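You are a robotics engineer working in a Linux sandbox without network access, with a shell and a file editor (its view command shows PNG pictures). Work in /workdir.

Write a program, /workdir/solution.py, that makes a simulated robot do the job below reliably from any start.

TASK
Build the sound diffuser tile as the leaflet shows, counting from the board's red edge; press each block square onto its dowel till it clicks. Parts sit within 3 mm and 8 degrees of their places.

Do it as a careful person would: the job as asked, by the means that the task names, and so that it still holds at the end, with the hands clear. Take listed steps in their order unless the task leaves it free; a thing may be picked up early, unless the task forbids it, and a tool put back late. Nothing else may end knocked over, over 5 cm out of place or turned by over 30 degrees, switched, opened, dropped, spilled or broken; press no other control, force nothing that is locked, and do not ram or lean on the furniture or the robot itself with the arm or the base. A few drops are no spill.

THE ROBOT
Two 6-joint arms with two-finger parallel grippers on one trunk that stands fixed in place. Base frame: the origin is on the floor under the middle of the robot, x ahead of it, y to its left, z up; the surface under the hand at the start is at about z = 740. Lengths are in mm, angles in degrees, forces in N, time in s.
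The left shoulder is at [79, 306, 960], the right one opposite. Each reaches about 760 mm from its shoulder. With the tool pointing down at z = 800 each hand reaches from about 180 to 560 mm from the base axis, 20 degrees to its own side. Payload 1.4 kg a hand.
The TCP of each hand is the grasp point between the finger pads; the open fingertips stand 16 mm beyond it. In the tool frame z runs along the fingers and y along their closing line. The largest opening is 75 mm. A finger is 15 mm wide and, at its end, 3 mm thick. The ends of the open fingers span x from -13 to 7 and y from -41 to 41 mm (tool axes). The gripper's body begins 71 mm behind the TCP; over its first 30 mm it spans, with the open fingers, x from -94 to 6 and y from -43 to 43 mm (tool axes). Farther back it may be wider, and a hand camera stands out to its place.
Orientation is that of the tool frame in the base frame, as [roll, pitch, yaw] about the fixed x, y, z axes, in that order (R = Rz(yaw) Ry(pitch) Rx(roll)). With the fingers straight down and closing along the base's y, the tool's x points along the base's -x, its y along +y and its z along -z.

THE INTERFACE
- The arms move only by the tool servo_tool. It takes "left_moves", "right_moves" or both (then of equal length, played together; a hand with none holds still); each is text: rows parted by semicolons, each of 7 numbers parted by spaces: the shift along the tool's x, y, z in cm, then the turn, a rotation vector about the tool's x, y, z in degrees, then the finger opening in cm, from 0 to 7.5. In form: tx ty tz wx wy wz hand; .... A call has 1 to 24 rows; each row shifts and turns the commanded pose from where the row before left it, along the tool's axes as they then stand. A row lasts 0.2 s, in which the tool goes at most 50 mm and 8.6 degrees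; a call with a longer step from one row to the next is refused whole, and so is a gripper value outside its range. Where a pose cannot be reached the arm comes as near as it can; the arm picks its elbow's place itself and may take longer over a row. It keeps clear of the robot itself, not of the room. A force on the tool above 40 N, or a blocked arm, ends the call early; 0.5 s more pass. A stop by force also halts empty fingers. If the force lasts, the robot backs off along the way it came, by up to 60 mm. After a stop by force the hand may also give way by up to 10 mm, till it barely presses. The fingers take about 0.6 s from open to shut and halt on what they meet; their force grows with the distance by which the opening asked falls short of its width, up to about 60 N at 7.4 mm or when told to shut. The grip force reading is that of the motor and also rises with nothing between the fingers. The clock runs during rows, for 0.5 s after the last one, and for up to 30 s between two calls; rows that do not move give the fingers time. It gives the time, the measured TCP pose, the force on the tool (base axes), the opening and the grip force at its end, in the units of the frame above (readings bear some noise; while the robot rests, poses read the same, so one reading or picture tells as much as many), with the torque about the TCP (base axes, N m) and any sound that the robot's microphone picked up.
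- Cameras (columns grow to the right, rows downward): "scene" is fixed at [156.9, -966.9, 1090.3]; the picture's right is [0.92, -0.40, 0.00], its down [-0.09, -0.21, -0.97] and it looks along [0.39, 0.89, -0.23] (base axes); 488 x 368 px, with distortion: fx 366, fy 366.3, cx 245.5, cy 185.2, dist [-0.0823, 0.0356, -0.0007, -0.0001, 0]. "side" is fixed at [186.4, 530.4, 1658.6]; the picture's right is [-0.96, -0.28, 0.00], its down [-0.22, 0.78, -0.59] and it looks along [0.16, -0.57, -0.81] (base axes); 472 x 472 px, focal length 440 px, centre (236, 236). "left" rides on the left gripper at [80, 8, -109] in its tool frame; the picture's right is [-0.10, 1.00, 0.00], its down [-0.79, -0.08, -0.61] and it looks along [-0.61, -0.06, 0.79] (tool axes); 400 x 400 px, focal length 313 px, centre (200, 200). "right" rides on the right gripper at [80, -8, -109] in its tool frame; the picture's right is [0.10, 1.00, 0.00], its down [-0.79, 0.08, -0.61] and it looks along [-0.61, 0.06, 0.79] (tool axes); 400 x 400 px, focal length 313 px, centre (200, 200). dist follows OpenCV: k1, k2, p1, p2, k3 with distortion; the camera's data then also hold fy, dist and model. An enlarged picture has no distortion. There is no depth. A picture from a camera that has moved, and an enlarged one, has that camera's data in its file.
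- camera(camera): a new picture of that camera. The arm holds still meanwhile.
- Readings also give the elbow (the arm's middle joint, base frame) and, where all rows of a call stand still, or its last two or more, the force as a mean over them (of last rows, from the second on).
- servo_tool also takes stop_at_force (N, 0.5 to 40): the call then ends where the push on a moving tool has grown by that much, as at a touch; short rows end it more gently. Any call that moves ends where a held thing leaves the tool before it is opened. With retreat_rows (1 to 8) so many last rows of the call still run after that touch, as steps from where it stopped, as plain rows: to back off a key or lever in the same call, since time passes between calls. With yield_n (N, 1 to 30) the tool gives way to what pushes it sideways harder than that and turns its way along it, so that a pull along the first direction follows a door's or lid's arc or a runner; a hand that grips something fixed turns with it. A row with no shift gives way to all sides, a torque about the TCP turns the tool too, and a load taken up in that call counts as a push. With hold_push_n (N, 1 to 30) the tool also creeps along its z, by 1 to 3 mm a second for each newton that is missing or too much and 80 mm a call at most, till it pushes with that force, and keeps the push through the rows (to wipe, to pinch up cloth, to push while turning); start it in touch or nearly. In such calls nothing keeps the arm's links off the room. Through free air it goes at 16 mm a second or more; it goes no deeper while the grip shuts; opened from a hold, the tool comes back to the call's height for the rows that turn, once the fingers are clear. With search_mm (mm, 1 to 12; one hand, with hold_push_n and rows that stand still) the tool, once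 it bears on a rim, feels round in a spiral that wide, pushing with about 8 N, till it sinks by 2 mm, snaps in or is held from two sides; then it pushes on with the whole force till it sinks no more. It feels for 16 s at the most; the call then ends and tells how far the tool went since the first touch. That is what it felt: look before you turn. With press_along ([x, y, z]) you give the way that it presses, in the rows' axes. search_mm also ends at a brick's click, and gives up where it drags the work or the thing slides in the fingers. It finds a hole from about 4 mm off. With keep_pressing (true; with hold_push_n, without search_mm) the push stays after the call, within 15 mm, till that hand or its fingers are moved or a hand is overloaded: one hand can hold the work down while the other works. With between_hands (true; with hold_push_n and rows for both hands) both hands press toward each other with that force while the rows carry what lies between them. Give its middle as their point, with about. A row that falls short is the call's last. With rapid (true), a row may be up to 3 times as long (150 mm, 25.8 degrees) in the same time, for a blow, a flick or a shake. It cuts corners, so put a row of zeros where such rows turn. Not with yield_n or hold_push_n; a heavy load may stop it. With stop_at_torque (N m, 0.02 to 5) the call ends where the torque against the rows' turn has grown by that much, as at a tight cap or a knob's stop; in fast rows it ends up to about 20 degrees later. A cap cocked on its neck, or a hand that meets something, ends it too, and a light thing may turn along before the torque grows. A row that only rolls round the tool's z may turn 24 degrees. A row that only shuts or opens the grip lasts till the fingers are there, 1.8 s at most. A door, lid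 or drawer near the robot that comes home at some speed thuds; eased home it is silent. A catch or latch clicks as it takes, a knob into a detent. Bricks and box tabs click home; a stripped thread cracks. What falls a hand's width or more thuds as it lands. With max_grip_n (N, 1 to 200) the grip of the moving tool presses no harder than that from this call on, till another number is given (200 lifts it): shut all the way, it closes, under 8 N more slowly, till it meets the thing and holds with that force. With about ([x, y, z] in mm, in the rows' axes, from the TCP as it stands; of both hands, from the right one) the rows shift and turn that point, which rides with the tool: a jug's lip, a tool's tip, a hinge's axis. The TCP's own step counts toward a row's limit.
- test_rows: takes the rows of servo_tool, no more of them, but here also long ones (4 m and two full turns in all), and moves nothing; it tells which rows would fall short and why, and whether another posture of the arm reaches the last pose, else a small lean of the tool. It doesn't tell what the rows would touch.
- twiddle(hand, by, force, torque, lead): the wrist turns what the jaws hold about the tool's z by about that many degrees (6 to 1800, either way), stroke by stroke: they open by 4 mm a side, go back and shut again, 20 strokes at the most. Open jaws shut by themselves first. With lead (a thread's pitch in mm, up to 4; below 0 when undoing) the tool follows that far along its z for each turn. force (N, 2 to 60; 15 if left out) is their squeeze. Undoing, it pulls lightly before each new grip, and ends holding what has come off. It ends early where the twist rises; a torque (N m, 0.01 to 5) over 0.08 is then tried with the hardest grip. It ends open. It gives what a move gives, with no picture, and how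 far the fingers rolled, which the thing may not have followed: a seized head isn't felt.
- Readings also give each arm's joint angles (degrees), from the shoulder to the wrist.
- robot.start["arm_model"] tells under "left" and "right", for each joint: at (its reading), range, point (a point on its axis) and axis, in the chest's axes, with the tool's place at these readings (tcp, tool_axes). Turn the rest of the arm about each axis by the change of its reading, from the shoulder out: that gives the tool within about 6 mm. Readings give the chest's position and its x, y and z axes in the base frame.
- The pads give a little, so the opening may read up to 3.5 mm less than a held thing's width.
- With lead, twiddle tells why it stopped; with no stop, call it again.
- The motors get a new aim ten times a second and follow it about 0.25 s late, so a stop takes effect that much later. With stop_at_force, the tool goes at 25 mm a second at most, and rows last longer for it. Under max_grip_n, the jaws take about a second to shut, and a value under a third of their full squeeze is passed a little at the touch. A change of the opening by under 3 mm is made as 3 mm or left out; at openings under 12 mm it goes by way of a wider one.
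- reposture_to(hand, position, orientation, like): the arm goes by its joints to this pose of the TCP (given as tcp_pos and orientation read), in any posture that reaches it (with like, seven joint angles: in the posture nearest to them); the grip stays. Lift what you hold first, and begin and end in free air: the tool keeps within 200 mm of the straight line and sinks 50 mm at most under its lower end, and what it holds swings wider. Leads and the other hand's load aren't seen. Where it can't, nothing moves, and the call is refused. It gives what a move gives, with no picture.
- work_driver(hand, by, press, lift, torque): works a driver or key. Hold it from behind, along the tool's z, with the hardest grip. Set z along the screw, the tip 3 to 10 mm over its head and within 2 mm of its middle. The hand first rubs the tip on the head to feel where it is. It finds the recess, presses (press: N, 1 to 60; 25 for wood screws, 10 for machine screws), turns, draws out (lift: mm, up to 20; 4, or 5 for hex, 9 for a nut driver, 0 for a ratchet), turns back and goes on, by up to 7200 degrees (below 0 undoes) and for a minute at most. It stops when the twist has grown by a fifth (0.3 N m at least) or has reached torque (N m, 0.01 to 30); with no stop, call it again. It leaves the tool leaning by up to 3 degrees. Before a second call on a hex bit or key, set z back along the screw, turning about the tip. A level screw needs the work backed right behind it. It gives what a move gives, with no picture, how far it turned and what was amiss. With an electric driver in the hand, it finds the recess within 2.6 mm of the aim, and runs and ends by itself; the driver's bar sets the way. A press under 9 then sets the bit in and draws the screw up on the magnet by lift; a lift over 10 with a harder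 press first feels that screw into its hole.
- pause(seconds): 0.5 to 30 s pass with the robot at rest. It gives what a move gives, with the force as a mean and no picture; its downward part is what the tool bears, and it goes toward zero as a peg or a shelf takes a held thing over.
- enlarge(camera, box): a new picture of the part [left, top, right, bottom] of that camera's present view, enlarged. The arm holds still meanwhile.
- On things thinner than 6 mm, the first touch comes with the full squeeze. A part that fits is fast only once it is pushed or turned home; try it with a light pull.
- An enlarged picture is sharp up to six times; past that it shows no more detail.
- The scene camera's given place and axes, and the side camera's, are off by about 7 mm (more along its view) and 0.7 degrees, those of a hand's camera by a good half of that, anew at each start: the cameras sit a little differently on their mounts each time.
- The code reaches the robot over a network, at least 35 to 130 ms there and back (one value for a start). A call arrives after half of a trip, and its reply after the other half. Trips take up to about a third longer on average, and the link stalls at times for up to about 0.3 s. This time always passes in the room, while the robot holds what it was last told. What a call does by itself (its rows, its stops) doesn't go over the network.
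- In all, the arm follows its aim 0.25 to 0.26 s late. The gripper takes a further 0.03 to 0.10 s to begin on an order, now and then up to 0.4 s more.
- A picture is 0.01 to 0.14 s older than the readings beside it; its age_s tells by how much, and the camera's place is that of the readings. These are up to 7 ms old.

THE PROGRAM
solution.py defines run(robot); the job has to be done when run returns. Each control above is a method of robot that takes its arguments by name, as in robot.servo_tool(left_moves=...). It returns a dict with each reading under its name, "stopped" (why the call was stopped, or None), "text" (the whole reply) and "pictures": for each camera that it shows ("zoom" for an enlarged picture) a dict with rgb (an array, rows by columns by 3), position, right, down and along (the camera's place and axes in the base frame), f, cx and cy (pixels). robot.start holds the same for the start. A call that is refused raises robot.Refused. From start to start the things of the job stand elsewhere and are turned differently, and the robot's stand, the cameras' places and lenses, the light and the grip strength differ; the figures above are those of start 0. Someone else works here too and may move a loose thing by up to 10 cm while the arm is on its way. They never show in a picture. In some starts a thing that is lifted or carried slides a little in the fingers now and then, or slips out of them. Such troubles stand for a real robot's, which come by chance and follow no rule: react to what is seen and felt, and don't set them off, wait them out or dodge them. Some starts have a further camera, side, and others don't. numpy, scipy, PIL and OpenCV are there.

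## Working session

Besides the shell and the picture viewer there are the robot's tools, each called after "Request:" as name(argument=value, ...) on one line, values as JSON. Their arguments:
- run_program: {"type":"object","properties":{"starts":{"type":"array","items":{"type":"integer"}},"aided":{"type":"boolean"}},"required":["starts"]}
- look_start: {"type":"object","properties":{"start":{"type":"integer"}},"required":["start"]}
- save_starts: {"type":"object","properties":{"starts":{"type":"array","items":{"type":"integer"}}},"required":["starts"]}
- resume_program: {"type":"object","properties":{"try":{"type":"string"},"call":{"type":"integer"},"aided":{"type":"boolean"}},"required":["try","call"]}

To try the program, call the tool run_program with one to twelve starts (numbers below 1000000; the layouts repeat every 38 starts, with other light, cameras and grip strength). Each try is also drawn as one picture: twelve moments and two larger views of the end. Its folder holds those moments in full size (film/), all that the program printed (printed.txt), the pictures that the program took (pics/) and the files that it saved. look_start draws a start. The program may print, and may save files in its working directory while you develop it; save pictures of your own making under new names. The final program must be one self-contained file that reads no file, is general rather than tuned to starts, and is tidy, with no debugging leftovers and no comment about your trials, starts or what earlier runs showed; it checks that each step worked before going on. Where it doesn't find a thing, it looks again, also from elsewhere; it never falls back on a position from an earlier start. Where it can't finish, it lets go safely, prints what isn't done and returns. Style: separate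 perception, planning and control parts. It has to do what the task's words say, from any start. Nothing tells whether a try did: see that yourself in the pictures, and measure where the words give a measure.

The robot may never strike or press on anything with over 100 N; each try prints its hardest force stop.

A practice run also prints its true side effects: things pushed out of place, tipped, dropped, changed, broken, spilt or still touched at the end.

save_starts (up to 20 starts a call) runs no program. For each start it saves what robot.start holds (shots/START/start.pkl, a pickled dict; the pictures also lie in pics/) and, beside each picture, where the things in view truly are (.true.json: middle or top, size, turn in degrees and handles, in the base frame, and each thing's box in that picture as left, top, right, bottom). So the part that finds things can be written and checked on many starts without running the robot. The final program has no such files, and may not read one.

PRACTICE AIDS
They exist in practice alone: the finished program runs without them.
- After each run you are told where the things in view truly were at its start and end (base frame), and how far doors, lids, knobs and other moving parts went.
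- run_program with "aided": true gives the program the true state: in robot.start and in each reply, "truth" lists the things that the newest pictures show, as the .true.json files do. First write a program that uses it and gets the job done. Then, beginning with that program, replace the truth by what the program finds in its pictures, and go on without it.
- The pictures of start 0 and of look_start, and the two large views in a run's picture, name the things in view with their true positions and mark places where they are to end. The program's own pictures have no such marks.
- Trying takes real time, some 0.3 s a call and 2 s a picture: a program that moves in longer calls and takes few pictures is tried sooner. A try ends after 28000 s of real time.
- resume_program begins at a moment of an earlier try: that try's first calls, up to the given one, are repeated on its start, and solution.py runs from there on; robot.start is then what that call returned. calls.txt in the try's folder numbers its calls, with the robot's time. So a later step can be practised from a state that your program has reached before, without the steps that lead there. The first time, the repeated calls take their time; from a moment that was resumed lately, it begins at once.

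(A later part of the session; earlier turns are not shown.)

View /workdir/view/a.png

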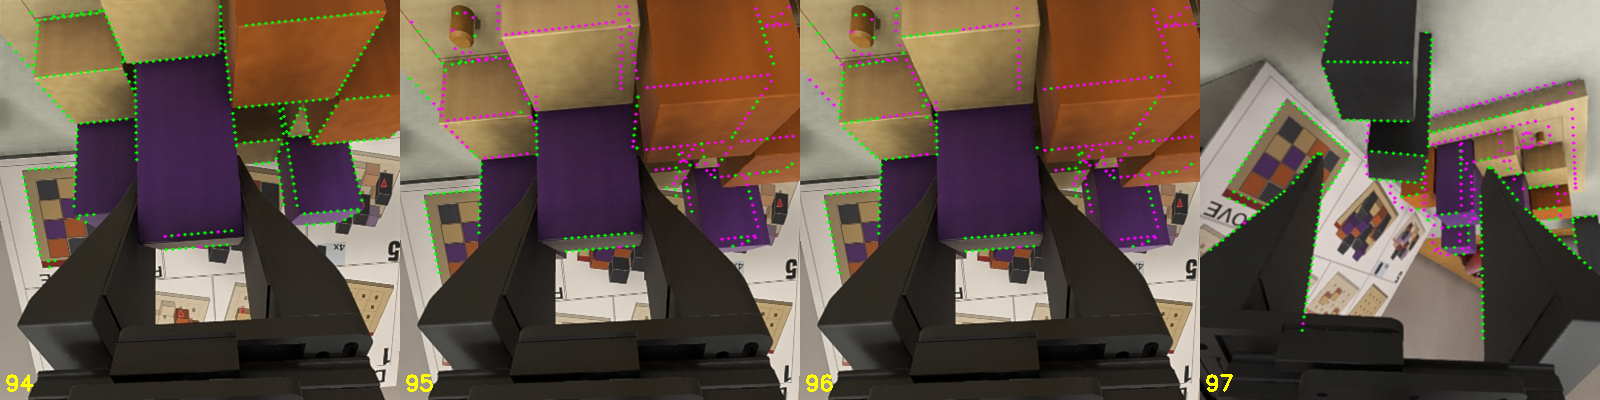

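Request:
run_program(starts=[3803,7604,11408,15209,19012,22814,26615,30419,34220,38024,41826,45628], aided=true)

```text
start 3803: the program ran to its end; ended at 974 s after 505 calls; force stops 0; side effects: none; picture: runs/041_start3803/film.png
truly, at the start (base frame, mm): dowel board middle [393.0, -93.0, 756.0], turned -85.0 degrees; purple block middle [295.0, 64.0, 780.0], turned 39.0 degrees; beige block middle [524.0, 205.0, 755.0], turned 131.0 degrees; grey block middle [655.0, -381.0, 792.0], turned -168.0 degrees; orange block middle [379.0, -253.0, 767.0], turned -125.0 degrees; beige block middle [477.0, -248.0, 755.0], turned 135.0 degrees; grey block middle [460.0, 78.0, 792.0], turned -7.0 degrees; orange block middle [275.0, 173.0, 767.0], turned -132.0 degrees; purple block middle [266.0, -253.0, 780.0], turned -51.0 degrees; orange block middle [395.0, 57.0, 767.0], turned -109.0 degrees; purple block middle [351.0, 133.0, 780.0], turned 64.0 degrees; beige block middle [239.0, -129.0, 755.0], turned 91.0 degrees; grey block middle [470.0, -314.0, 792.0], turned 170.0 degrees; orange block middle [343.0, -341.0, 767.0], turned -135.0 degrees; beige block middle [243.0, -10.0, 755.0], turned -82.0 degrees; grey block middle [413.0, 233.0, 792.0], turned 45.0 degrees
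truly, at the end (base frame, mm): dowel board middle [392.0, -93.0, 756.0], turned -84.0 degrees; purple block middle [446.0, -28.0, 800.0], turned 95.0 degrees; beige block middle [450.0, -68.0, 775.0], turned -175.0 degrees; grey block middle [338.0, -159.0, 813.0], turned -84.0 degrees; orange block middle [457.0, -147.0, 788.0], turned -85.0 degrees; beige block middle [378.0, -155.0, 775.0], turned 96.0 degrees; grey block middle [410.0, -72.0, 813.0], turned 7.0 degrees; orange block middle [366.0, -36.0, 788.0], turned -175.0 degrees; purple block middle [418.0, -151.0, 800.0], turned 5.0 degrees; orange block middle [330.0, -79.0, 788.0], turned -85.0 degrees; purple block middle [374.0, -115.0, 800.0], turned 95.0 degrees; beige block middle [334.0, -119.0, 775.0], turned -175.0 degrees; grey block middle [454.0, -108.0, 813.0], turned -85.0 degrees; orange block middle [414.0, -111.0, 788.0], turned 5.0 degrees; beige block middle [406.0, -32.0, 775.0], turned 5.0 degrees; grey block middle [326.0, -40.0, 813.0], turned -85.0 degrees
The tile is built: every block clicked onto its dowel.

start 7604: the program ran to its end; ended at 1046 s after 559 calls; force stops 0; side effects: none; picture: runs/041_start7604/film.png
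truly, at the start (base frame, mm): dowel board middle [465.0, -140.0, 756.0], turned -90.0 degrees; purple block middle [509.0, 92.0, 780.0], turned -91.0 degrees; beige block middle [416.0, 5.0, 755.0], turned -71.0 degrees; grey block middle [472.0, -329.0, 792.0], turned 44.0 degrees; orange block middle [328.0, -469.0, 767.0], turned 138.0 degrees; beige block middle [616.0, -431.0, 755.0], turned 91.0 degrees; grey block middle [520.0, 29.0, 792.0], turned -111.0 degrees; orange block middle [462.0, 162.0, 767.0], turned -119.0 degrees; purple block middle [324.0, -245.0, 780.0], turned -176.0 degrees; orange block middle [316.0, -127.0, 767.0], turned 126.0 degrees; purple block middle [417.0, 92.0, 780.0], turned 120.0 degrees; beige block middle [362.0, -342.0, 755.0], turned 164.0 degrees; grey block middle [431.0, -407.0, 792.0], turned -160.0 degrees; orange block middle [547.0, -361.0, 767.0], turned 26.0 degrees; beige block middle [650.0, 154.0, 755.0], turned 66.0 degrees; grey block middle [322.0, 33.0, 792.0], turned -29.0 degrees
truly, at the end (base frame, mm): dowel board middle [464.0, -140.0, 756.0], turned -90.0 degrees; purple block middle [444.0, -160.0, 800.0], turned -90.0 degrees; beige block middle [484.0, -80.0, 775.0], turned 0.0 degrees; grey block middle [484.0, -120.0, 813.0], turned 89.0 degrees; orange block middle [444.0, -80.0, 788.0], turned 89.0 degrees; beige block middle [444.0, -200.0, 775.0], turned 90.0 degrees; grey block middle [404.0, -80.0, 813.0], turned -90.0 degrees; orange block middle [404.0, -120.0, 788.0], turned 179.0 degrees; purple block middle [484.0, -200.0, 800.0], turned 180.0 degrees; orange block middle [524.0, -200.0, 788.0], turned -180.0 degrees; purple block middle [524.0, -80.0, 800.0], turned 180.0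 degrees; beige block middle [524.0, -120.0, 775.0], turned 180.0 degrees; grey block middle [524.0, -160.0, 813.0], turned 180.0 degrees; orange block middle [484.0, -160.0, 788.0], turned 179.0 degrees; beige block middle [404.0, -160.0, 775.0], turned -91.0 degrees; grey block middle [404.0, -200.0, 813.0], turned 179.0 degrees
The tile is built: every block clicked onto its dowel.

start 11408: the program ran to its end; ended at 947 s after 500 calls; force stops 0; side effects: df purple on the floor; picture: runs/041_start11408/film.png
truly, at the start (base frame, mm): dowel board middle [472.0, -113.0, 756.0], turned -86.0 degrees; purple block middle [567.0, 182.0, 780.0], turned -85.0 degrees; beige block middle [338.0, 231.0, 755.0], turned -131.0 degrees; grey block middle [353.0, -361.0, 792.0], turned -46.0 degrees; orange block middle [314.0, -291.0, 767.0], turned 70.0 degrees; beige block middle [311.0, -167.0, 755.0], turned -36.0 degrees; grey block middle [438.0, 213.0, 792.0], turned -151.0 degrees; orange block middle [313.0, 155.0, 767.0], turned 55.0 degrees; purple block middle [510.0, -307.0, 780.0], turned 80.0 degrees; orange block middle [653.0, 183.0, 767.0], turned -13.0 degrees; purple block middle [423.0, 51.0, 780.0], turned -61.0 degrees; beige block middle [379.0, 118.0, 755.0], turned -77.0 degrees; grey block middle [676.0, -364.0, 792.0], turned 109.0 degrees; orange block middle [446.0, -303.0, 767.0], turned 8.0 degrees; beige block middle [519.0, 113.0, 755.0], turned -59.0 degrees; grey block middle [328.0, -83.0, 792.0], turned -82.0 degrees
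truly, at the end (base frame, mm): dowel board middle [472.0, -114.0, 756.0], turned -86.0 degrees; purple block middle [163.0, 510.0, 19.0], turned 173.0 degrees; beige block middle [413.0, -138.0, 775.0], turned -86.0 degrees; grey block middle [353.0, -361.0, 792.0], turned -46.0 degrees; orange block middle [493.0, -132.0, 788.0], turned 94.0 degrees; beige block middle [488.0, -52.0, 775.0], turned 94.0 degrees; grey block middle [438.0, 213.0, 792.0], turned -151.0 degrees; orange block middle [536.0, -169.0, 788.0], turned 94.0 degrees; purple block middle [496.0, -172.0, 800.0], turned -177.0 degrees; orange block middle [411.0, -98.0, 788.0], turned 4.0 degrees; purple block middle [528.0, -50.0, 800.0], turned -85.0 degrees; beige block middle [530.0, -89.0, 775.0], turned -86.0 degrees; grey block middle [676.0, -364.0, 792.0], turned 109.0 degrees; orange block middle [448.0, -55.0, 788.0], turned 4.0 degrees; beige block middle [456.0, -175.0, 775.0], turned -176.0 degrees; grey block middle [328.0, -83.0, 792.0], turned -82.0 degrees
Not finished: no purple block can be brought to the board. Without a block, counting from the red edge: row 1 column 3, row 2 column 2, row 3 column 3, row 4 column 1, row 4 column 4.

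start 15209: the program ran to its end; ended at 1039 s after 553 calls; force stops 0; side effects: none; picture: runs/041_start15209/film.png
truly, at the start (base frame, mm): dowel board middle [510.0, -122.0, 756.0], turned -88.0 degrees; purple block middle [525.0, 128.0, 780.0], turned -110.0 degrees; beige block middle [352.0, 48.0, 755.0], turned 105.0 degrees; grey block middle [509.0, -403.0, 792.0], turned -162.0 degrees; orange block middle [393.0, -407.0, 767.0], turned -125.0 degrees; beige block middle [501.0, -324.0, 755.0], turned -161.0 degrees; grey block middle [410.0, 106.0, 792.0], turned 2.0 degrees; orange block middle [428.0, 166.0, 767.0], turned -13.0 degrees; purple block middle [433.0, -283.0, 780.0], turned -52.0 degrees; orange block middle [364.0, -80.0, 767.0], turned 155.0 degrees; purple block middle [578.0, 58.0, 780.0], turned 87.0 degrees; beige block middle [363.0, -252.0, 755.0], turned 63.0 degrees; grey block middle [581.0, -415.0, 792.0], turned 26.0 degrees; orange block middle [576.0, -338.0, 767.0], turned -44.0 degrees; beige block middle [501.0, 48.0, 755.0], turned 121.0 degrees; grey block middle [622.0, 138.0, 792.0], turned -150.0 degrees
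truly, at the end (base frame, mm): dowel board middle [509.0, -123.0, 756.0], turned -87.0 degrees; purple block middle [532.0, -182.0, 800.0], turned -88.0 degrees; beige block middle [492.0, -183.0, 775.0], turned -177.0 degrees; grey block middle [447.0, -65.0, 813.0], turned -87.0 degrees; orange block middle [530.0, -142.0, 788.0], turned 93.0 degrees; beige block middle [450.0, -145.0, 775.0], turned -87.0 degrees; grey block middle [570.0, -140.0, 813.0], turned 3.0 degrees; orange block middle [487.0, -63.0, 788.0], turned 92.0 degrees; purple block middle [567.0, -60.0, 800.0], turned 2.0 degrees; orange block middle [572.0, -180.0, 788.0], turned 93.0 degrees; purple block middle [490.0, -143.0, 800.0], turned -178.0 degrees; beige block middle [568.0, -100.0, 775.0], turned 92.0 degrees; grey block middle [528.0, -102.0, 813.0], turned 2.0 degrees; orange block middle [448.0, -105.0, 788.0], turned 92.0 degrees; beige block middle [527.0, -62.0, 775.0], turned -177.0 degrees; grey block middle [452.0, -185.0, 813.0], turned 92.0 degrees
The tile is built: every block clicked onto its dowel.

start 19012: the program ran to its end; ended at 959 s after 513 calls; force stops 0; side effects: none; picture: runs/041_start19012/film.png
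truly, at the start (base frame, mm): dowel board middle [465.0, -40.0, 756.0], turned -90.0 degrees; purple block middle [446.0, 240.0, 780.0], turned 126.0 degrees; beige block middle [385.0, 104.0, 755.0], turned 126.0 degrees; grey block middle [521.0, -205.0, 792.0], turned 143.0 degrees; orange block middle [418.0, -293.0, 767.0], turned 109.0 degrees; beige block middle [316.0, 36.0, 755.0], turned -75.0 degrees; grey block middle [474.0, 121.0, 792.0], turned -154.0 degrees; orange block middle [362.0, 214.0, 767.0], turned -166.0 degrees; purple block middle [588.0, -309.0, 780.0], turned 112.0 degrees; orange block middle [313.0, -29.0, 767.0], turned 87.0 degrees; purple block middle [310.0, 118.0, 780.0], turned 36.0 degrees; beige block middle [511.0, -277.0, 755.0], turned -2.0 degrees; grey block middle [347.0, -317.0, 792.0], turned -16.0 degrees; orange block middle [317.0, -213.0, 767.0], turned -34.0 degrees; beige block middle [396.0, -204.0, 755.0], turned -35.0 degrees; grey block middle [639.0, 234.0, 792.0], turned -14.0 degrees
truly, at the end (base frame, mm): dowel board middle [465.0, -41.0, 756.0], turned -90.0 degrees; purple block middle [525.0, 19.0, 800.0], turned 90.0 degrees; beige block middle [445.0, -101.0, 775.0], turned 180.0 degrees; grey block middle [525.0, -61.0, 813.0], turned 90.0 degrees; orange block middle [485.0, -61.0, 788.0], turned 180.0 degrees; beige block middle [485.0, 19.0, 775.0], turned -90.0 degrees; grey block middle [405.0, 19.0, 813.0], turned 90.0 degrees; orange block middle [405.0, -21.0, 788.0], turned 89.0 degrees; purple block middle [445.0, -61.0, 800.0], turned 90.0 degrees; orange block middle [525.0, -101.0, 788.0], turned -180.0 degrees; purple block middle [485.0, -101.0, 800.0], turned -1.0 degrees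; beige block middle [405.0, -61.0, 775.0], turned 180.0 degrees; grey block middle [405.0, -101.0, 813.0], turned 0.0 degrees; orange block middle [445.0, 19.0, 788.0], turned -90.0 degrees; beige block middle [525.0, -21.0, 775.0], turned 0.0 degrees; grey block middle [485.0, -21.0, 813.0], turned 0.0 degrees
The tile is built: every block clicked onto its dowel.

start 22814: the program ran to its end; ended at 1026 s after 527 calls; force stops 0; side effects: none; picture: runs/041_start22814/film.png
truly, at the start (base frame, mm): dowel board middle [471.0, -123.0, 756.0], turned -94.0 degrees; purple block middle [506.0, 35.0, 780.0], turned 147.0 degrees; beige block middle [360.0, 33.0, 755.0], turned 65.0 degrees; grey block middle [464.0, -386.0, 792.0], turned 90.0 degrees; orange block middle [299.0, -367.0, 767.0], turned -135.0 degrees; beige block middle [542.0, -441.0, 755.0], turned 77.0 degrees; grey block middle [337.0, 166.0, 792.0], turned 45.0 degrees; orange block middle [321.0, -82.0, 767.0], turned -154.0 degrees; purple block middle [332.0, -453.0, 780.0], turned -68.0 degrees; orange block middle [307.0, -148.0, 767.0], turned 76.0 degrees; purple block middle [528.0, 106.0, 780.0], turned 104.0 degrees; beige block middle [317.0, -259.0, 755.0], turned -83.0 degrees; grey block middle [470.0, -306.0, 792.0], turned -1.0 degrees; orange block middle [526.0, -337.0, 767.0], turned -95.0 degrees; beige block middle [408.0, 127.0, 755.0], turned 21.0 degrees; grey block middle [669.0, 134.0, 792.0], turned 34.0 degrees
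truly, at the end (base frame, mm): dowel board middle [471.0, -124.0, 756.0], turned -94.0 degrees; purple block middle [535.0, -69.0, 800.0], turned 176.0 degrees; beige block middle [447.0, -183.0, 775.0], turned 87.0 degrees; grey block middle [529.0, -148.0, 813.0], turned 86.0 degrees; orange block middle [527.0, -188.0, 788.0], turned -94.0 degrees; beige block middle [495.0, -66.0, 775.0], turned -95.0 degrees; grey block middle [415.0, -60.0, 813.0], turned -95.0 degrees; orange block middle [413.0, -100.0, 788.0], turned 176.0 degrees; purple block middle [487.0, -185.0, 800.0], turned -94.0 degrees; orange block middle [455.0, -63.0, 788.0], turned -5.0 degrees; purple block middle [450.0, -143.0, 800.0], turned 175.0 degrees; beige block middle [532.0, -109.0, 775.0], turned -94.0 degrees; grey block middle [492.0, -106.0, 813.0], turned 86.0 degrees; orange block middle [490.0, -146.0, 788.0], turned -5.0 degrees; beige block middle [410.0, -140.0, 775.0], turned -5.0 degrees; grey block middle [407.0, -180.0, 813.0], turned 86.0 degrees
The tile is built: every block clicked onto its dowel.

start 26615: the program ran to its end; ended at 967 s after 534 calls; force stops 0; side effects: none; picture: runs/041_start26615/film.png
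truly, at the start (base frame, mm): dowel board middle [465.0, -140.0, 756.0], turned -90.0 degrees; purple block middle [608.0, 127.0, 780.0], turned 16.0 degrees; beige block middle [355.0, 18.0, 755.0], turned 96.0 degrees; grey block middle [321.0, -158.0, 792.0], turned -17.0 degrees; orange block middle [405.0, -429.0, 767.0], turned 144.0 degrees; beige block middle [313.0, -278.0, 755.0], turned -1.0 degrees; grey block middle [525.0, 106.0, 792.0], turned -106.0 degrees; orange block middle [457.0, 129.0, 767.0], turned -31.0 degrees; purple block middle [355.0, -356.0, 780.0], turned -163.0 degrees; orange block middle [321.0, 85.0, 767.0], turned -61.0 degrees; purple block middle [317.0, 184.0, 780.0], turned 72.0 degrees; beige block middle [437.0, -322.0, 755.0], turned -112.0 degrees; grey block middle [634.0, -429.0, 792.0], turned 11.0 degrees; orange block middle [547.0, -389.0, 767.0], turned -167.0 degrees; beige block middle [528.0, 27.0, 755.0], turned -36.0 degrees; grey block middle [454.0, 37.0, 792.0], turned -151.0 degrees
truly, at the end (base frame, mm): dowel board middle [465.0, -140.0, 756.0], turned -90.0 degrees; purple block middle [445.0, -160.0, 800.0], turned -90.0 degrees; beige block middle [445.0, -200.0, 775.0], turned 90.0 degrees; grey block middle [485.0, -120.0, 813.0], turned -91.0 degrees; orange block middle [485.0, -160.0, 788.0], turned -90.0 degrees; beige block middle [485.0, -80.0, 775.0], turned 0.0 degrees; grey block middle [405.0, -80.0, 813.0], turned -90.0 degrees; orange block middle [405.0, -120.0, 788.0], turned -91.0 degrees; purple block middle [485.0, -200.0, 800.0], turned 180.0 degrees; orange block middle [525.0, -200.0, 788.0], turned 0.0 degrees; purple block middle [525.0, -80.0, 800.0], turned 90.0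 degrees; beige block middle [525.0, -120.0, 775.0], turned -90.0 degrees; grey block middle [405.0, -200.0, 813.0], turned 90.0 degrees; orange block middle [445.0, -80.0, 788.0], turned -90.0 degrees; beige block middle [405.0, -160.0, 775.0], turned -1.0 degrees; grey block middle [525.0, -160.0, 813.0], turned 180.0 degrees
The tile is built: every block clicked onto its dowel.

start 30419: the program ran to its end; ended at 1105 s after 581 calls; force stops 0; side effects: none; picture: runs/041_start30419/film.png
truly, at the start (base frame, mm): dowel board middle [515.0, -120.0, 756.0], turned -82.0 degrees; purple block middle [454.0, 116.0, 780.0], turned -62.0 degrees; beige block middle [359.0, 45.0, 755.0], turned 58.0 degrees; grey block middle [436.0, -292.0, 792.0], turned 100.0 degrees; orange block middle [364.0, -160.0, 767.0], turned 10.0 degrees; beige block middle [513.0, -272.0, 755.0], turned -85.0 degrees; grey block middle [530.0, 114.0, 792.0], turned -113.0 degrees; orange block middle [544.0, 44.0, 767.0], turned 106.0 degrees; purple block middle [610.0, -381.0, 780.0], turned -15.0 degrees; orange block middle [442.0, 182.0, 767.0], turned -68.0 degrees; purple block middle [360.0, 161.0, 780.0], turned 105.0 degrees; beige block middle [378.0, -355.0, 755.0], turned 23.0 degrees; grey block middle [590.0, -311.0, 792.0], turned -28.0 degrees; orange block middle [446.0, -355.0, 767.0], turned -154.0 degrees; beige block middle [601.0, 201.0, 755.0], turned -31.0 degrees; grey block middle [357.0, -44.0, 792.0], turned -109.0 degrees
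truly, at the end (base frame, mm): dowel board middle [514.0, -120.0, 756.0], turned -82.0 degrees; purple block middle [565.0, -52.0, 800.0], turned -82.0 degrees; beige block middle [570.0, -92.0, 775.0], turned 8.0 degrees; grey block middle [531.0, -97.0, 813.0], turned 7.0 degrees; orange block middle [581.0, -171.0, 788.0], turned 8.0 degrees; beige block middle [502.0, -182.0, 775.0], turned -173.0 degrees; grey block middle [446.0, -69.0, 813.0], turned -173.0 degrees; orange block middle [451.0, -109.0, 788.0], turned -83.0 degrees; purple block middle [497.0, -143.0, 800.0], turned 98.0 degrees; orange block middle [485.0, -63.0, 788.0], turned 8.0 degrees; purple block middle [542.0, -177.0, 800.0], turned -172.0 degrees; beige block middle [525.0, -58.0, 775.0], turned 98.0 degrees; grey block middle [576.0, -131.0, 813.0], turned -82.0 degrees; orange block middle [536.0, -137.0, 788.0], turned 8.0 degrees; beige block middle [457.0, -148.0, 775.0], turned 8.0 degrees; grey block middle [462.0, -188.0, 813.0], turned -82.0 degrees
The tile is built: every block clicked onto its dowel.

start 34220: the program ran to its end; ended at 1198 s after 622 calls; force stops 0; side effects: none; picture: runs/041_start34220/film.png
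truly, at the start (base frame, mm): dowel board middle [521.0, -152.0, 756.0], turned -90.0 degrees; purple block middle [517.0, 86.0, 780.0], turned -47.0 degrees; beige block middle [741.0, 164.0, 755.0], turned -137.0 degrees; grey block middle [666.0, -409.0, 792.0], turned -164.0 degrees; orange block middle [556.0, -340.0, 767.0], turned -176.0 degrees; beige block middle [554.0, -434.0, 755.0], turned 48.0 degrees; grey block middle [589.0, 42.0, 792.0], turned -25.0 degrees; orange block middle [533.0, 172.0, 767.0], turned -50.0 degrees; purple block middle [372.0, -433.0, 780.0], turned -44.0 degrees; orange block middle [414.0, 144.0, 767.0], turned -69.0 degrees; purple block middle [351.0, -73.0, 780.0], turned -137.0 degrees; beige block middle [468.0, -418.0, 755.0], turned -37.0 degrees; grey block middle [385.0, -262.0, 792.0], turned -89.0 degrees; orange block middle [365.0, -143.0, 767.0], turned 77.0 degrees; beige block middle [499.0, 7.0, 755.0], turned -93.0 degrees; grey block middle [406.0, 10.0, 792.0], turned -109.0 degrees
truly, at the end (base frame, mm): dowel board middle [520.0, -153.0, 756.0], turned -90.0 degrees; purple block middle [500.0, -173.0, 800.0], turned 180.0 degrees; beige block middle [460.0, -173.0, 775.0], turned 89.0 degrees; grey block middle [460.0, -213.0, 813.0], turned -90.0 degrees; orange block middle [580.0, -213.0, 788.0], turned 179.0 degrees; beige block middle [580.0, -133.0, 775.0], turned 89.0 degrees; grey block middle [461.0, -93.0, 813.0], turned 1.0 degrees; orange block middle [460.0, -133.0, 788.0], turned -1.0 degrees; purple block middle [540.0, -213.0, 800.0], turned -90.0 degrees; orange block middle [501.0, -93.0, 788.0], turned -91.0 degrees; purple block middle [581.0, -93.0, 800.0], turned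 179.0 degrees; beige block middle [541.0, -93.0, 775.0], turned -1.0 degrees; grey block middle [540.0, -133.0, 813.0], turned -92.0 degrees; orange block middle [540.0, -173.0, 788.0], turned 89.0 degrees; beige block middle [500.0, -213.0, 775.0], turned -90.0 degrees; grey block middle [580.0, -173.0, 813.0], turned 179.0 degrees
The tile is built: every block clicked onto its dowel.

start 38024: the program ran to its end; ended at 1186 s after 620 calls; force stops 0; side effects: none; picture: runs/041_start38024/film.png
truly, at the start (base frame, mm): dowel board middle [416.0, -138.0, 756.0], turned -91.0 degrees; purple block middle [360.0, 11.0, 780.0], turned -35.0 degrees; beige block middle [268.0, -61.0, 755.0], turned -155.0 degrees; grey block middle [518.0, -396.0, 792.0], turned -133.0 degrees; orange block middle [287.0, -374.0, 767.0], turned 119.0 degrees; beige block middle [670.0, -410.0, 755.0], turned 160.0 degrees; grey block middle [408.0, 163.0, 792.0], turned -9.0 degrees; orange block middle [265.0, 5.0, 767.0], turned 69.0 degrees; purple block middle [432.0, -415.0, 780.0], turned 52.0 degrees; orange block middle [416.0, 82.0, 767.0], turned 70.0 degrees; purple block middle [495.0, 59.0, 780.0], turned -115.0 degrees; beige block middle [330.0, -307.0, 755.0], turned 110.0 degrees; grey block middle [442.0, -323.0, 792.0], turned 103.0 degrees; orange block middle [359.0, -436.0, 767.0], turned 63.0 degrees; beige block middle [429.0, 21.0, 755.0], turned -84.0 degrees; grey block middle [507.0, 146.0, 792.0], turned 1.0 degrees
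truly, at the end (base frame, mm): dowel board middle [415.0, -138.0, 756.0], turned -91.0 degrees; purple block middle [476.0, -79.0, 800.0], turned -1.0 degrees; beige block middle [436.0, -79.0, 775.0], turned -1.0 degrees; grey block middle [436.0, -119.0, 813.0], turned -1.0 degrees; orange block middle [475.0, -199.0, 788.0], turned -90.0 degrees; beige block middle [355.0, -158.0, 775.0], turned 179.0 degrees; grey block middle [355.0, -198.0, 813.0], turned 1.0 degrees; orange block middle [396.0, -78.0, 788.0], turned 178.0 degrees; purple block middle [435.0, -199.0, 800.0], turned -1.0 degrees; orange block middle [356.0, -118.0, 788.0], turned 178.0 degrees; purple block middle [395.0, -158.0, 800.0], turned 180.0 degrees; beige block middle [476.0, -119.0, 775.0], turned 179.0 degrees; grey block middle [475.0, -159.0, 813.0], turned 179.0 degrees; orange block middle [435.0, -159.0, 788.0], turned -91.0 degrees; beige block middle [395.0, -198.0, 775.0], turned 1.0 degrees; grey block middle [356.0, -78.0, 813.0], turned 0.0 degrees
The tile is built: every block clicked onto its dowel.

start 41826: the program ran to its end; ended at 1204 s after 623 calls; force stops 0; side effects: none; picture: runs/041_start41826/film.png
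truly, at the start (base frame, mm): dowel board middle [468.0, 42.0, 756.0], turned -91.0 degrees; purple block middle [410.0, 277.0, 780.0], turned 147.0 degrees; beige block middle [529.0, 214.0, 755.0], turned 100.0 degrees; grey block middle [552.0, -286.0, 792.0], turned -120.0 degrees; orange block middle [393.0, -281.0, 767.0], turned 169.0 degrees; beige block middle [330.0, -129.0, 755.0], turned -172.0 degrees; grey block middle [524.0, 294.0, 792.0], turned 177.0 degrees; orange block middle [332.0, 228.0, 767.0], turned 105.0 degrees; purple block middle [530.0, -207.0, 780.0], turned -64.0 degrees; orange block middle [310.0, 89.0, 767.0], turned 110.0 degrees; purple block middle [312.0, 17.0, 780.0], turned 0.0 degrees; beige block middle [324.0, -65.0, 755.0], turned 77.0 degrees; grey block middle [442.0, -185.0, 792.0], turned -59.0 degrees; orange block middle [456.0, -275.0, 767.0], turned 179.0 degrees; beige block middle [327.0, 292.0, 755.0], turned -170.0 degrees; grey block middle [610.0, 329.0, 792.0], turned 127.0 degrees
truly, at the end (base frame, mm): dowel board middle [468.0, 42.0, 756.0], turned -91.0 degrees; purple block middle [448.0, 22.0, 800.0], turned 180.0 degrees; beige block middle [488.0, 101.0, 775.0], turned -91.0 degrees; grey block middle [408.0, 102.0, 813.0], turned -90.0 degrees; orange block middle [408.0, 62.0, 788.0], turned 179.0 degrees; beige block middle [528.0, 61.0, 775.0], turned -91.0 degrees; grey block middle [528.0, 21.0, 813.0], turned 179.0 degrees; orange block middle [448.0, 102.0, 788.0], turned 89.0 degrees; purple block middle [487.0, -19.0, 800.0], turned -1.0 degrees; orange block middle [488.0, 21.0, 788.0], turned 89.0 degrees; purple block middle [528.0, 101.0, 800.0], turned 89.0 degrees;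 beige block middle [447.0, -18.0, 775.0], turned 89.0 degrees; grey block middle [407.0, -18.0, 813.0], turned -91.0 degrees; orange block middle [527.0, -19.0, 788.0], turned 179.0 degrees; beige block middle [408.0, 22.0, 775.0], turned -91.0 degrees; grey block middle [488.0, 61.0, 813.0], turned 89.0 degrees
The tile is built: every block clicked onto its dowel.

start 45628: the program ran to its end; ended at 1012 s after 531 calls; force stops 0; side effects: none; picture: runs/041_start45628/film.png
truly, at the start (base frame, mm): dowel board middle [469.0, -60.0, 756.0], turned -84.0 degrees; purple block middle [375.0, 97.0, 780.0], turned -33.0 degrees; beige block middle [304.0, 16.0, 755.0], turned 138.0 degrees; grey block middle [340.0, -365.0, 792.0], turned 71.0 degrees; orange block middle [313.0, -199.0, 767.0], turned -124.0 degrees; beige block middle [464.0, -297.0, 755.0], turned -70.0 degrees; grey block middle [396.0, 190.0, 792.0], turned -171.0 degrees; orange block middle [335.0, 168.0, 767.0], turned -100.0 degrees; purple block middle [543.0, -233.0, 780.0], turned 87.0 degrees; orange block middle [489.0, 251.0, 767.0], turned -43.0 degrees; purple block middle [528.0, 169.0, 780.0], turned 0.0 degrees; beige block middle [316.0, -88.0, 755.0], turned -120.0 degrees; grey block middle [418.0, -221.0, 792.0], turned -18.0 degrees; orange block middle [395.0, -292.0, 767.0], turned 116.0 degrees; beige block middle [463.0, 111.0, 755.0], turned -86.0 degrees; grey block middle [718.0, 226.0, 792.0], turned 99.0 degrees
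truly, at the end (base frame, mm): dowel board middle [468.0, -59.0, 756.0], turned -84.0 degrees; purple block middle [450.0, -81.0, 800.0], turned 96.0 degrees; beige block middle [525.0, -34.0, 775.0], turned -175.0 degrees; grey block middle [529.0, -74.0, 813.0], turned -175.0 degrees; orange block middle [533.0, -113.0, 788.0], turned -84.0 degrees; beige block middle [453.0, -121.0, 775.0], turned -85.0 degrees; grey block middle [402.0, -6.0, 813.0], turned -175.0 degrees; orange block middle [406.0, -45.0, 788.0], turned -175.0 degrees; purple block middle [493.0, -117.0, 800.0], turned -174.0 degrees; orange block middle [442.0, -2.0, 788.0], turned 5.0 degrees; purple block middle [521.0, 6.0, 800.0], turned 95.0 degrees; beige block middle [482.0, 2.0, 775.0], turned -84.0 degrees; grey block middle [486.0, -38.0, 813.0], turned -85.0 degrees; orange block middle [489.0, -77.0, 788.0], turned -85.0 degrees; beige block middle [410.0, -85.0, 775.0], turned -85.0 degrees; grey block middle [414.0, -125.0, 813.0], turned -85.0 degrees
The tile is built: every block clicked onto its dowel.
```

```bash
cd /workdir; for r in runs/041_*; do echo "== $r $(grep -c 'pressed.*False' $r/log.txt)"; grep -E "SETBACK|NOTE" $r/log.txt | cut -c1-120 | head -5; done
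```

```text
== runs/041_start11408 0
NOTE retake 38 112
SETBACK 235.3 117 the beige block isn't where it was
NOTE aside purple block [315.6 144.6 829.8]
SETBACK 813.3 422 the block slipped from the right hand
== runs/041_start15209 0
== runs/041_start19012 0
NOTE retake 61 208
SETBACK 388.2 211 the orange block isn't where it was
== runs/041_start22814 0
== runs/041_start26615 0
== runs/041_start30419 1
== runs/041_start34220 0
NOTE aside beige block [618.6 138.4 764.6]
== runs/041_start38024 0
SETBACK 348.0 173 the block slipped from the right hand
SETBACK 378.0 189 the beige block needs another grip
NOTE retake 56 195
NOTE aside orange block [272.4 -67.6 786.2]
== runs/041_start3803 0
SETBACK 127.6 67 the beige block isn't where it was
== runs/041_start41826 0
SETBACK 625.6 327 the block slipped from the left hand
NOTE aside grey block [318.3 192.1 842.9]
== runs/041_start45628 0
== runs/041_start7604 0
```

```bash
cd /workdir && ls runs | tail -15 && grep -vE "^(board|guess)" runs/041_start11408/log.txt | tail -60
```

```text
040_start56789
040_start623456
040_start67890
041_start11408
041_start15209
041_start19012
041_start22814
041_start26615
041_start30419
041_start34220
041_start38024
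041_start3803
041_start41826
041_start45628
041_start7604
   settle 0 [ 0.3 -0.2 -1.6] [-0.1  0.1  0.5]
   settle 0 [ 0.8  0.7 -2. ] [-0.3 -0.2  1.1]
   settle 0 [-0.2 -0.5  2.1] [-0.3 -0.   0.5]
load 347 199 [14.3  0.2 22.5 -0.4 -4.7 -0.4]
SLID 89 341 [  0.1  -2.2 -27.4] [-7.5 -0.3  0.9]
   destination tile 180 0.91
NOTE aside purple block [315.6 144.6 829.8]
   settle 0 [-0.8  0.4  0.4] [ 0.2 -0.1 -0.1]
hole purple block -40.0 0.91 1.08 1.02 138
hole purple block -40.0 0.82 1.03 1.0 104
hole purple block -40.0 0.81 1.02 0.99 144
hole purple block -40.0 0.91 1.11 1.02 129
TRANSFER 684.5 354 purple block [421.   62.4] right [28.3 22. ] (0, 0) [ 3.5 22. ]
   settle 0 [ 0.3 -1.6  1.2] [-0.1  0.5 -0.3]
   settle 0 [-1.2 -0.2  1. ] [ 0.3  0.5 -0.6]
   settle 0 [ 1.  -1.5  1.1] [-0.   1.  -0.9]
load 280 65 [ 1.7 -0.1  3.1 -1.1 -3.3 -0.3]
SLID 96 365 [ 1.4  0.  -5.2] [-0.1 -3.  -0.6]
   destination tile 259 0.86
   sight [ 0.4 -1.5 62.3] tile 148 0.96
   sight [ 2.  -1.2 35.6] tile 159 0.96
   settle 3 [0.1 0.6 1.2] [1.5 3.  2.7]
   gate [-2.2  2.2 30. ] [ -1.5   0.1 -10.9]
   sight [ 0.4 -0.1 13.9] tile 189 0.98
   settle 1 [0.4 0.6 0.2] [1.2 2.8 3.8]
   thread 4.0 [ 0.  -0.5  1.1]
   pressed 21.0 True [-6.2, -2.6, 18.4] [ 0.3  0.5 -0.1]
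   HOME
TRANSFER 744.4 382 purple block [ 504.7 -297. ] right [-10.6   8. ] (1, 3) [3.4 8. ]
   settle 0 [-1.2 -3.1 -1.2] [0.4 0.9 0.4]
   settle 1 [ 0.4  0.2 -1.1] [0.6 1.9 1.1]
   settle 0 [0.5 0.4 0.5] [0.5 1.8 1. ]
   destination tile 323 0.90
load 222 19 [ 1.   0.1 -0.4  0.3 -1.   0.3]
   sight [ -2.   -3.4 109.1] tile 280 0.86
   sight [-3.6 -4.  59.8] tile 318 0.90
   settle 2 [ 0.3 -1.1 -1.7] [0.5 1.9 2.9]
   gate [ 2.2 -2.2 55. ] [-0.7  0.6 -7.4]
   sight [-0.2 -1.1 37.4] tile 336 0.86
   settle 2 [-0.7  0.1 -0.8] [2.  2.5 3.1]
   gate [ 0.   1.2 30. ] [-0.6 -0.7 -8.6]
load 231 28 [ 1.6  0.3 -1.1  0.6 -1.2  0.1]
   sight [-0.4 -1.1 19.1] tile 332 0.77
   settle 0 [-0.4 -1.1  1.1] [2.1 2.8 2.8]
   thread 4.0 [-3.   0.  -0.3]
   pressed 21.0 True [-2.2, 0.8, 18.1] [ 0.5  1.  -0.1]
   HOME
TRANSFER 799.3 413 purple block [313.9 143.9] right [51.1 15. ] (2, 2) [93.3 15. ]
hole purple block 40.0 0.74 1.07 1.0 80
   settle 0 [-0.5 -1.6 -1.8] [0.2 0.5 0.5]
hole purple block 40.0 0.75 1.11 1.04 86
   settle 0 [-1.5 -0.3 -1.6] [0.6 0.6 1. ]
   settle 0 [ 1.1 -0.1  2.4] [0.3 0.6 0.3]
MOVED 421 812.6 purple block [64.0, 232.0, 86.0] -139.0 114
!! 421 812.6 stopped in row 6 (right hand): the held thing left the tool; the commanded pose is now the measured one ['heard: thud', 'stopped in row 6 (right hand): the held thing left the tool; the commanded pose is now the measured one']
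MOVED 422 813.3 purple block [159.0, 512.0, 24.0] 178.0 88
!! 422 813.3 None ['heard: thud']
SETBACK 813.3 422 the block slipped from the right hand
MOVED 423 814.1 purple block [163.0, 510.0, 19.0] 173.0 90
   see 114 call 490 weak Board  [ 468.5 -102.8  750. ] 2214 0.92 38 0.34 ([472.0, -114.0, 756.0], 0)
```

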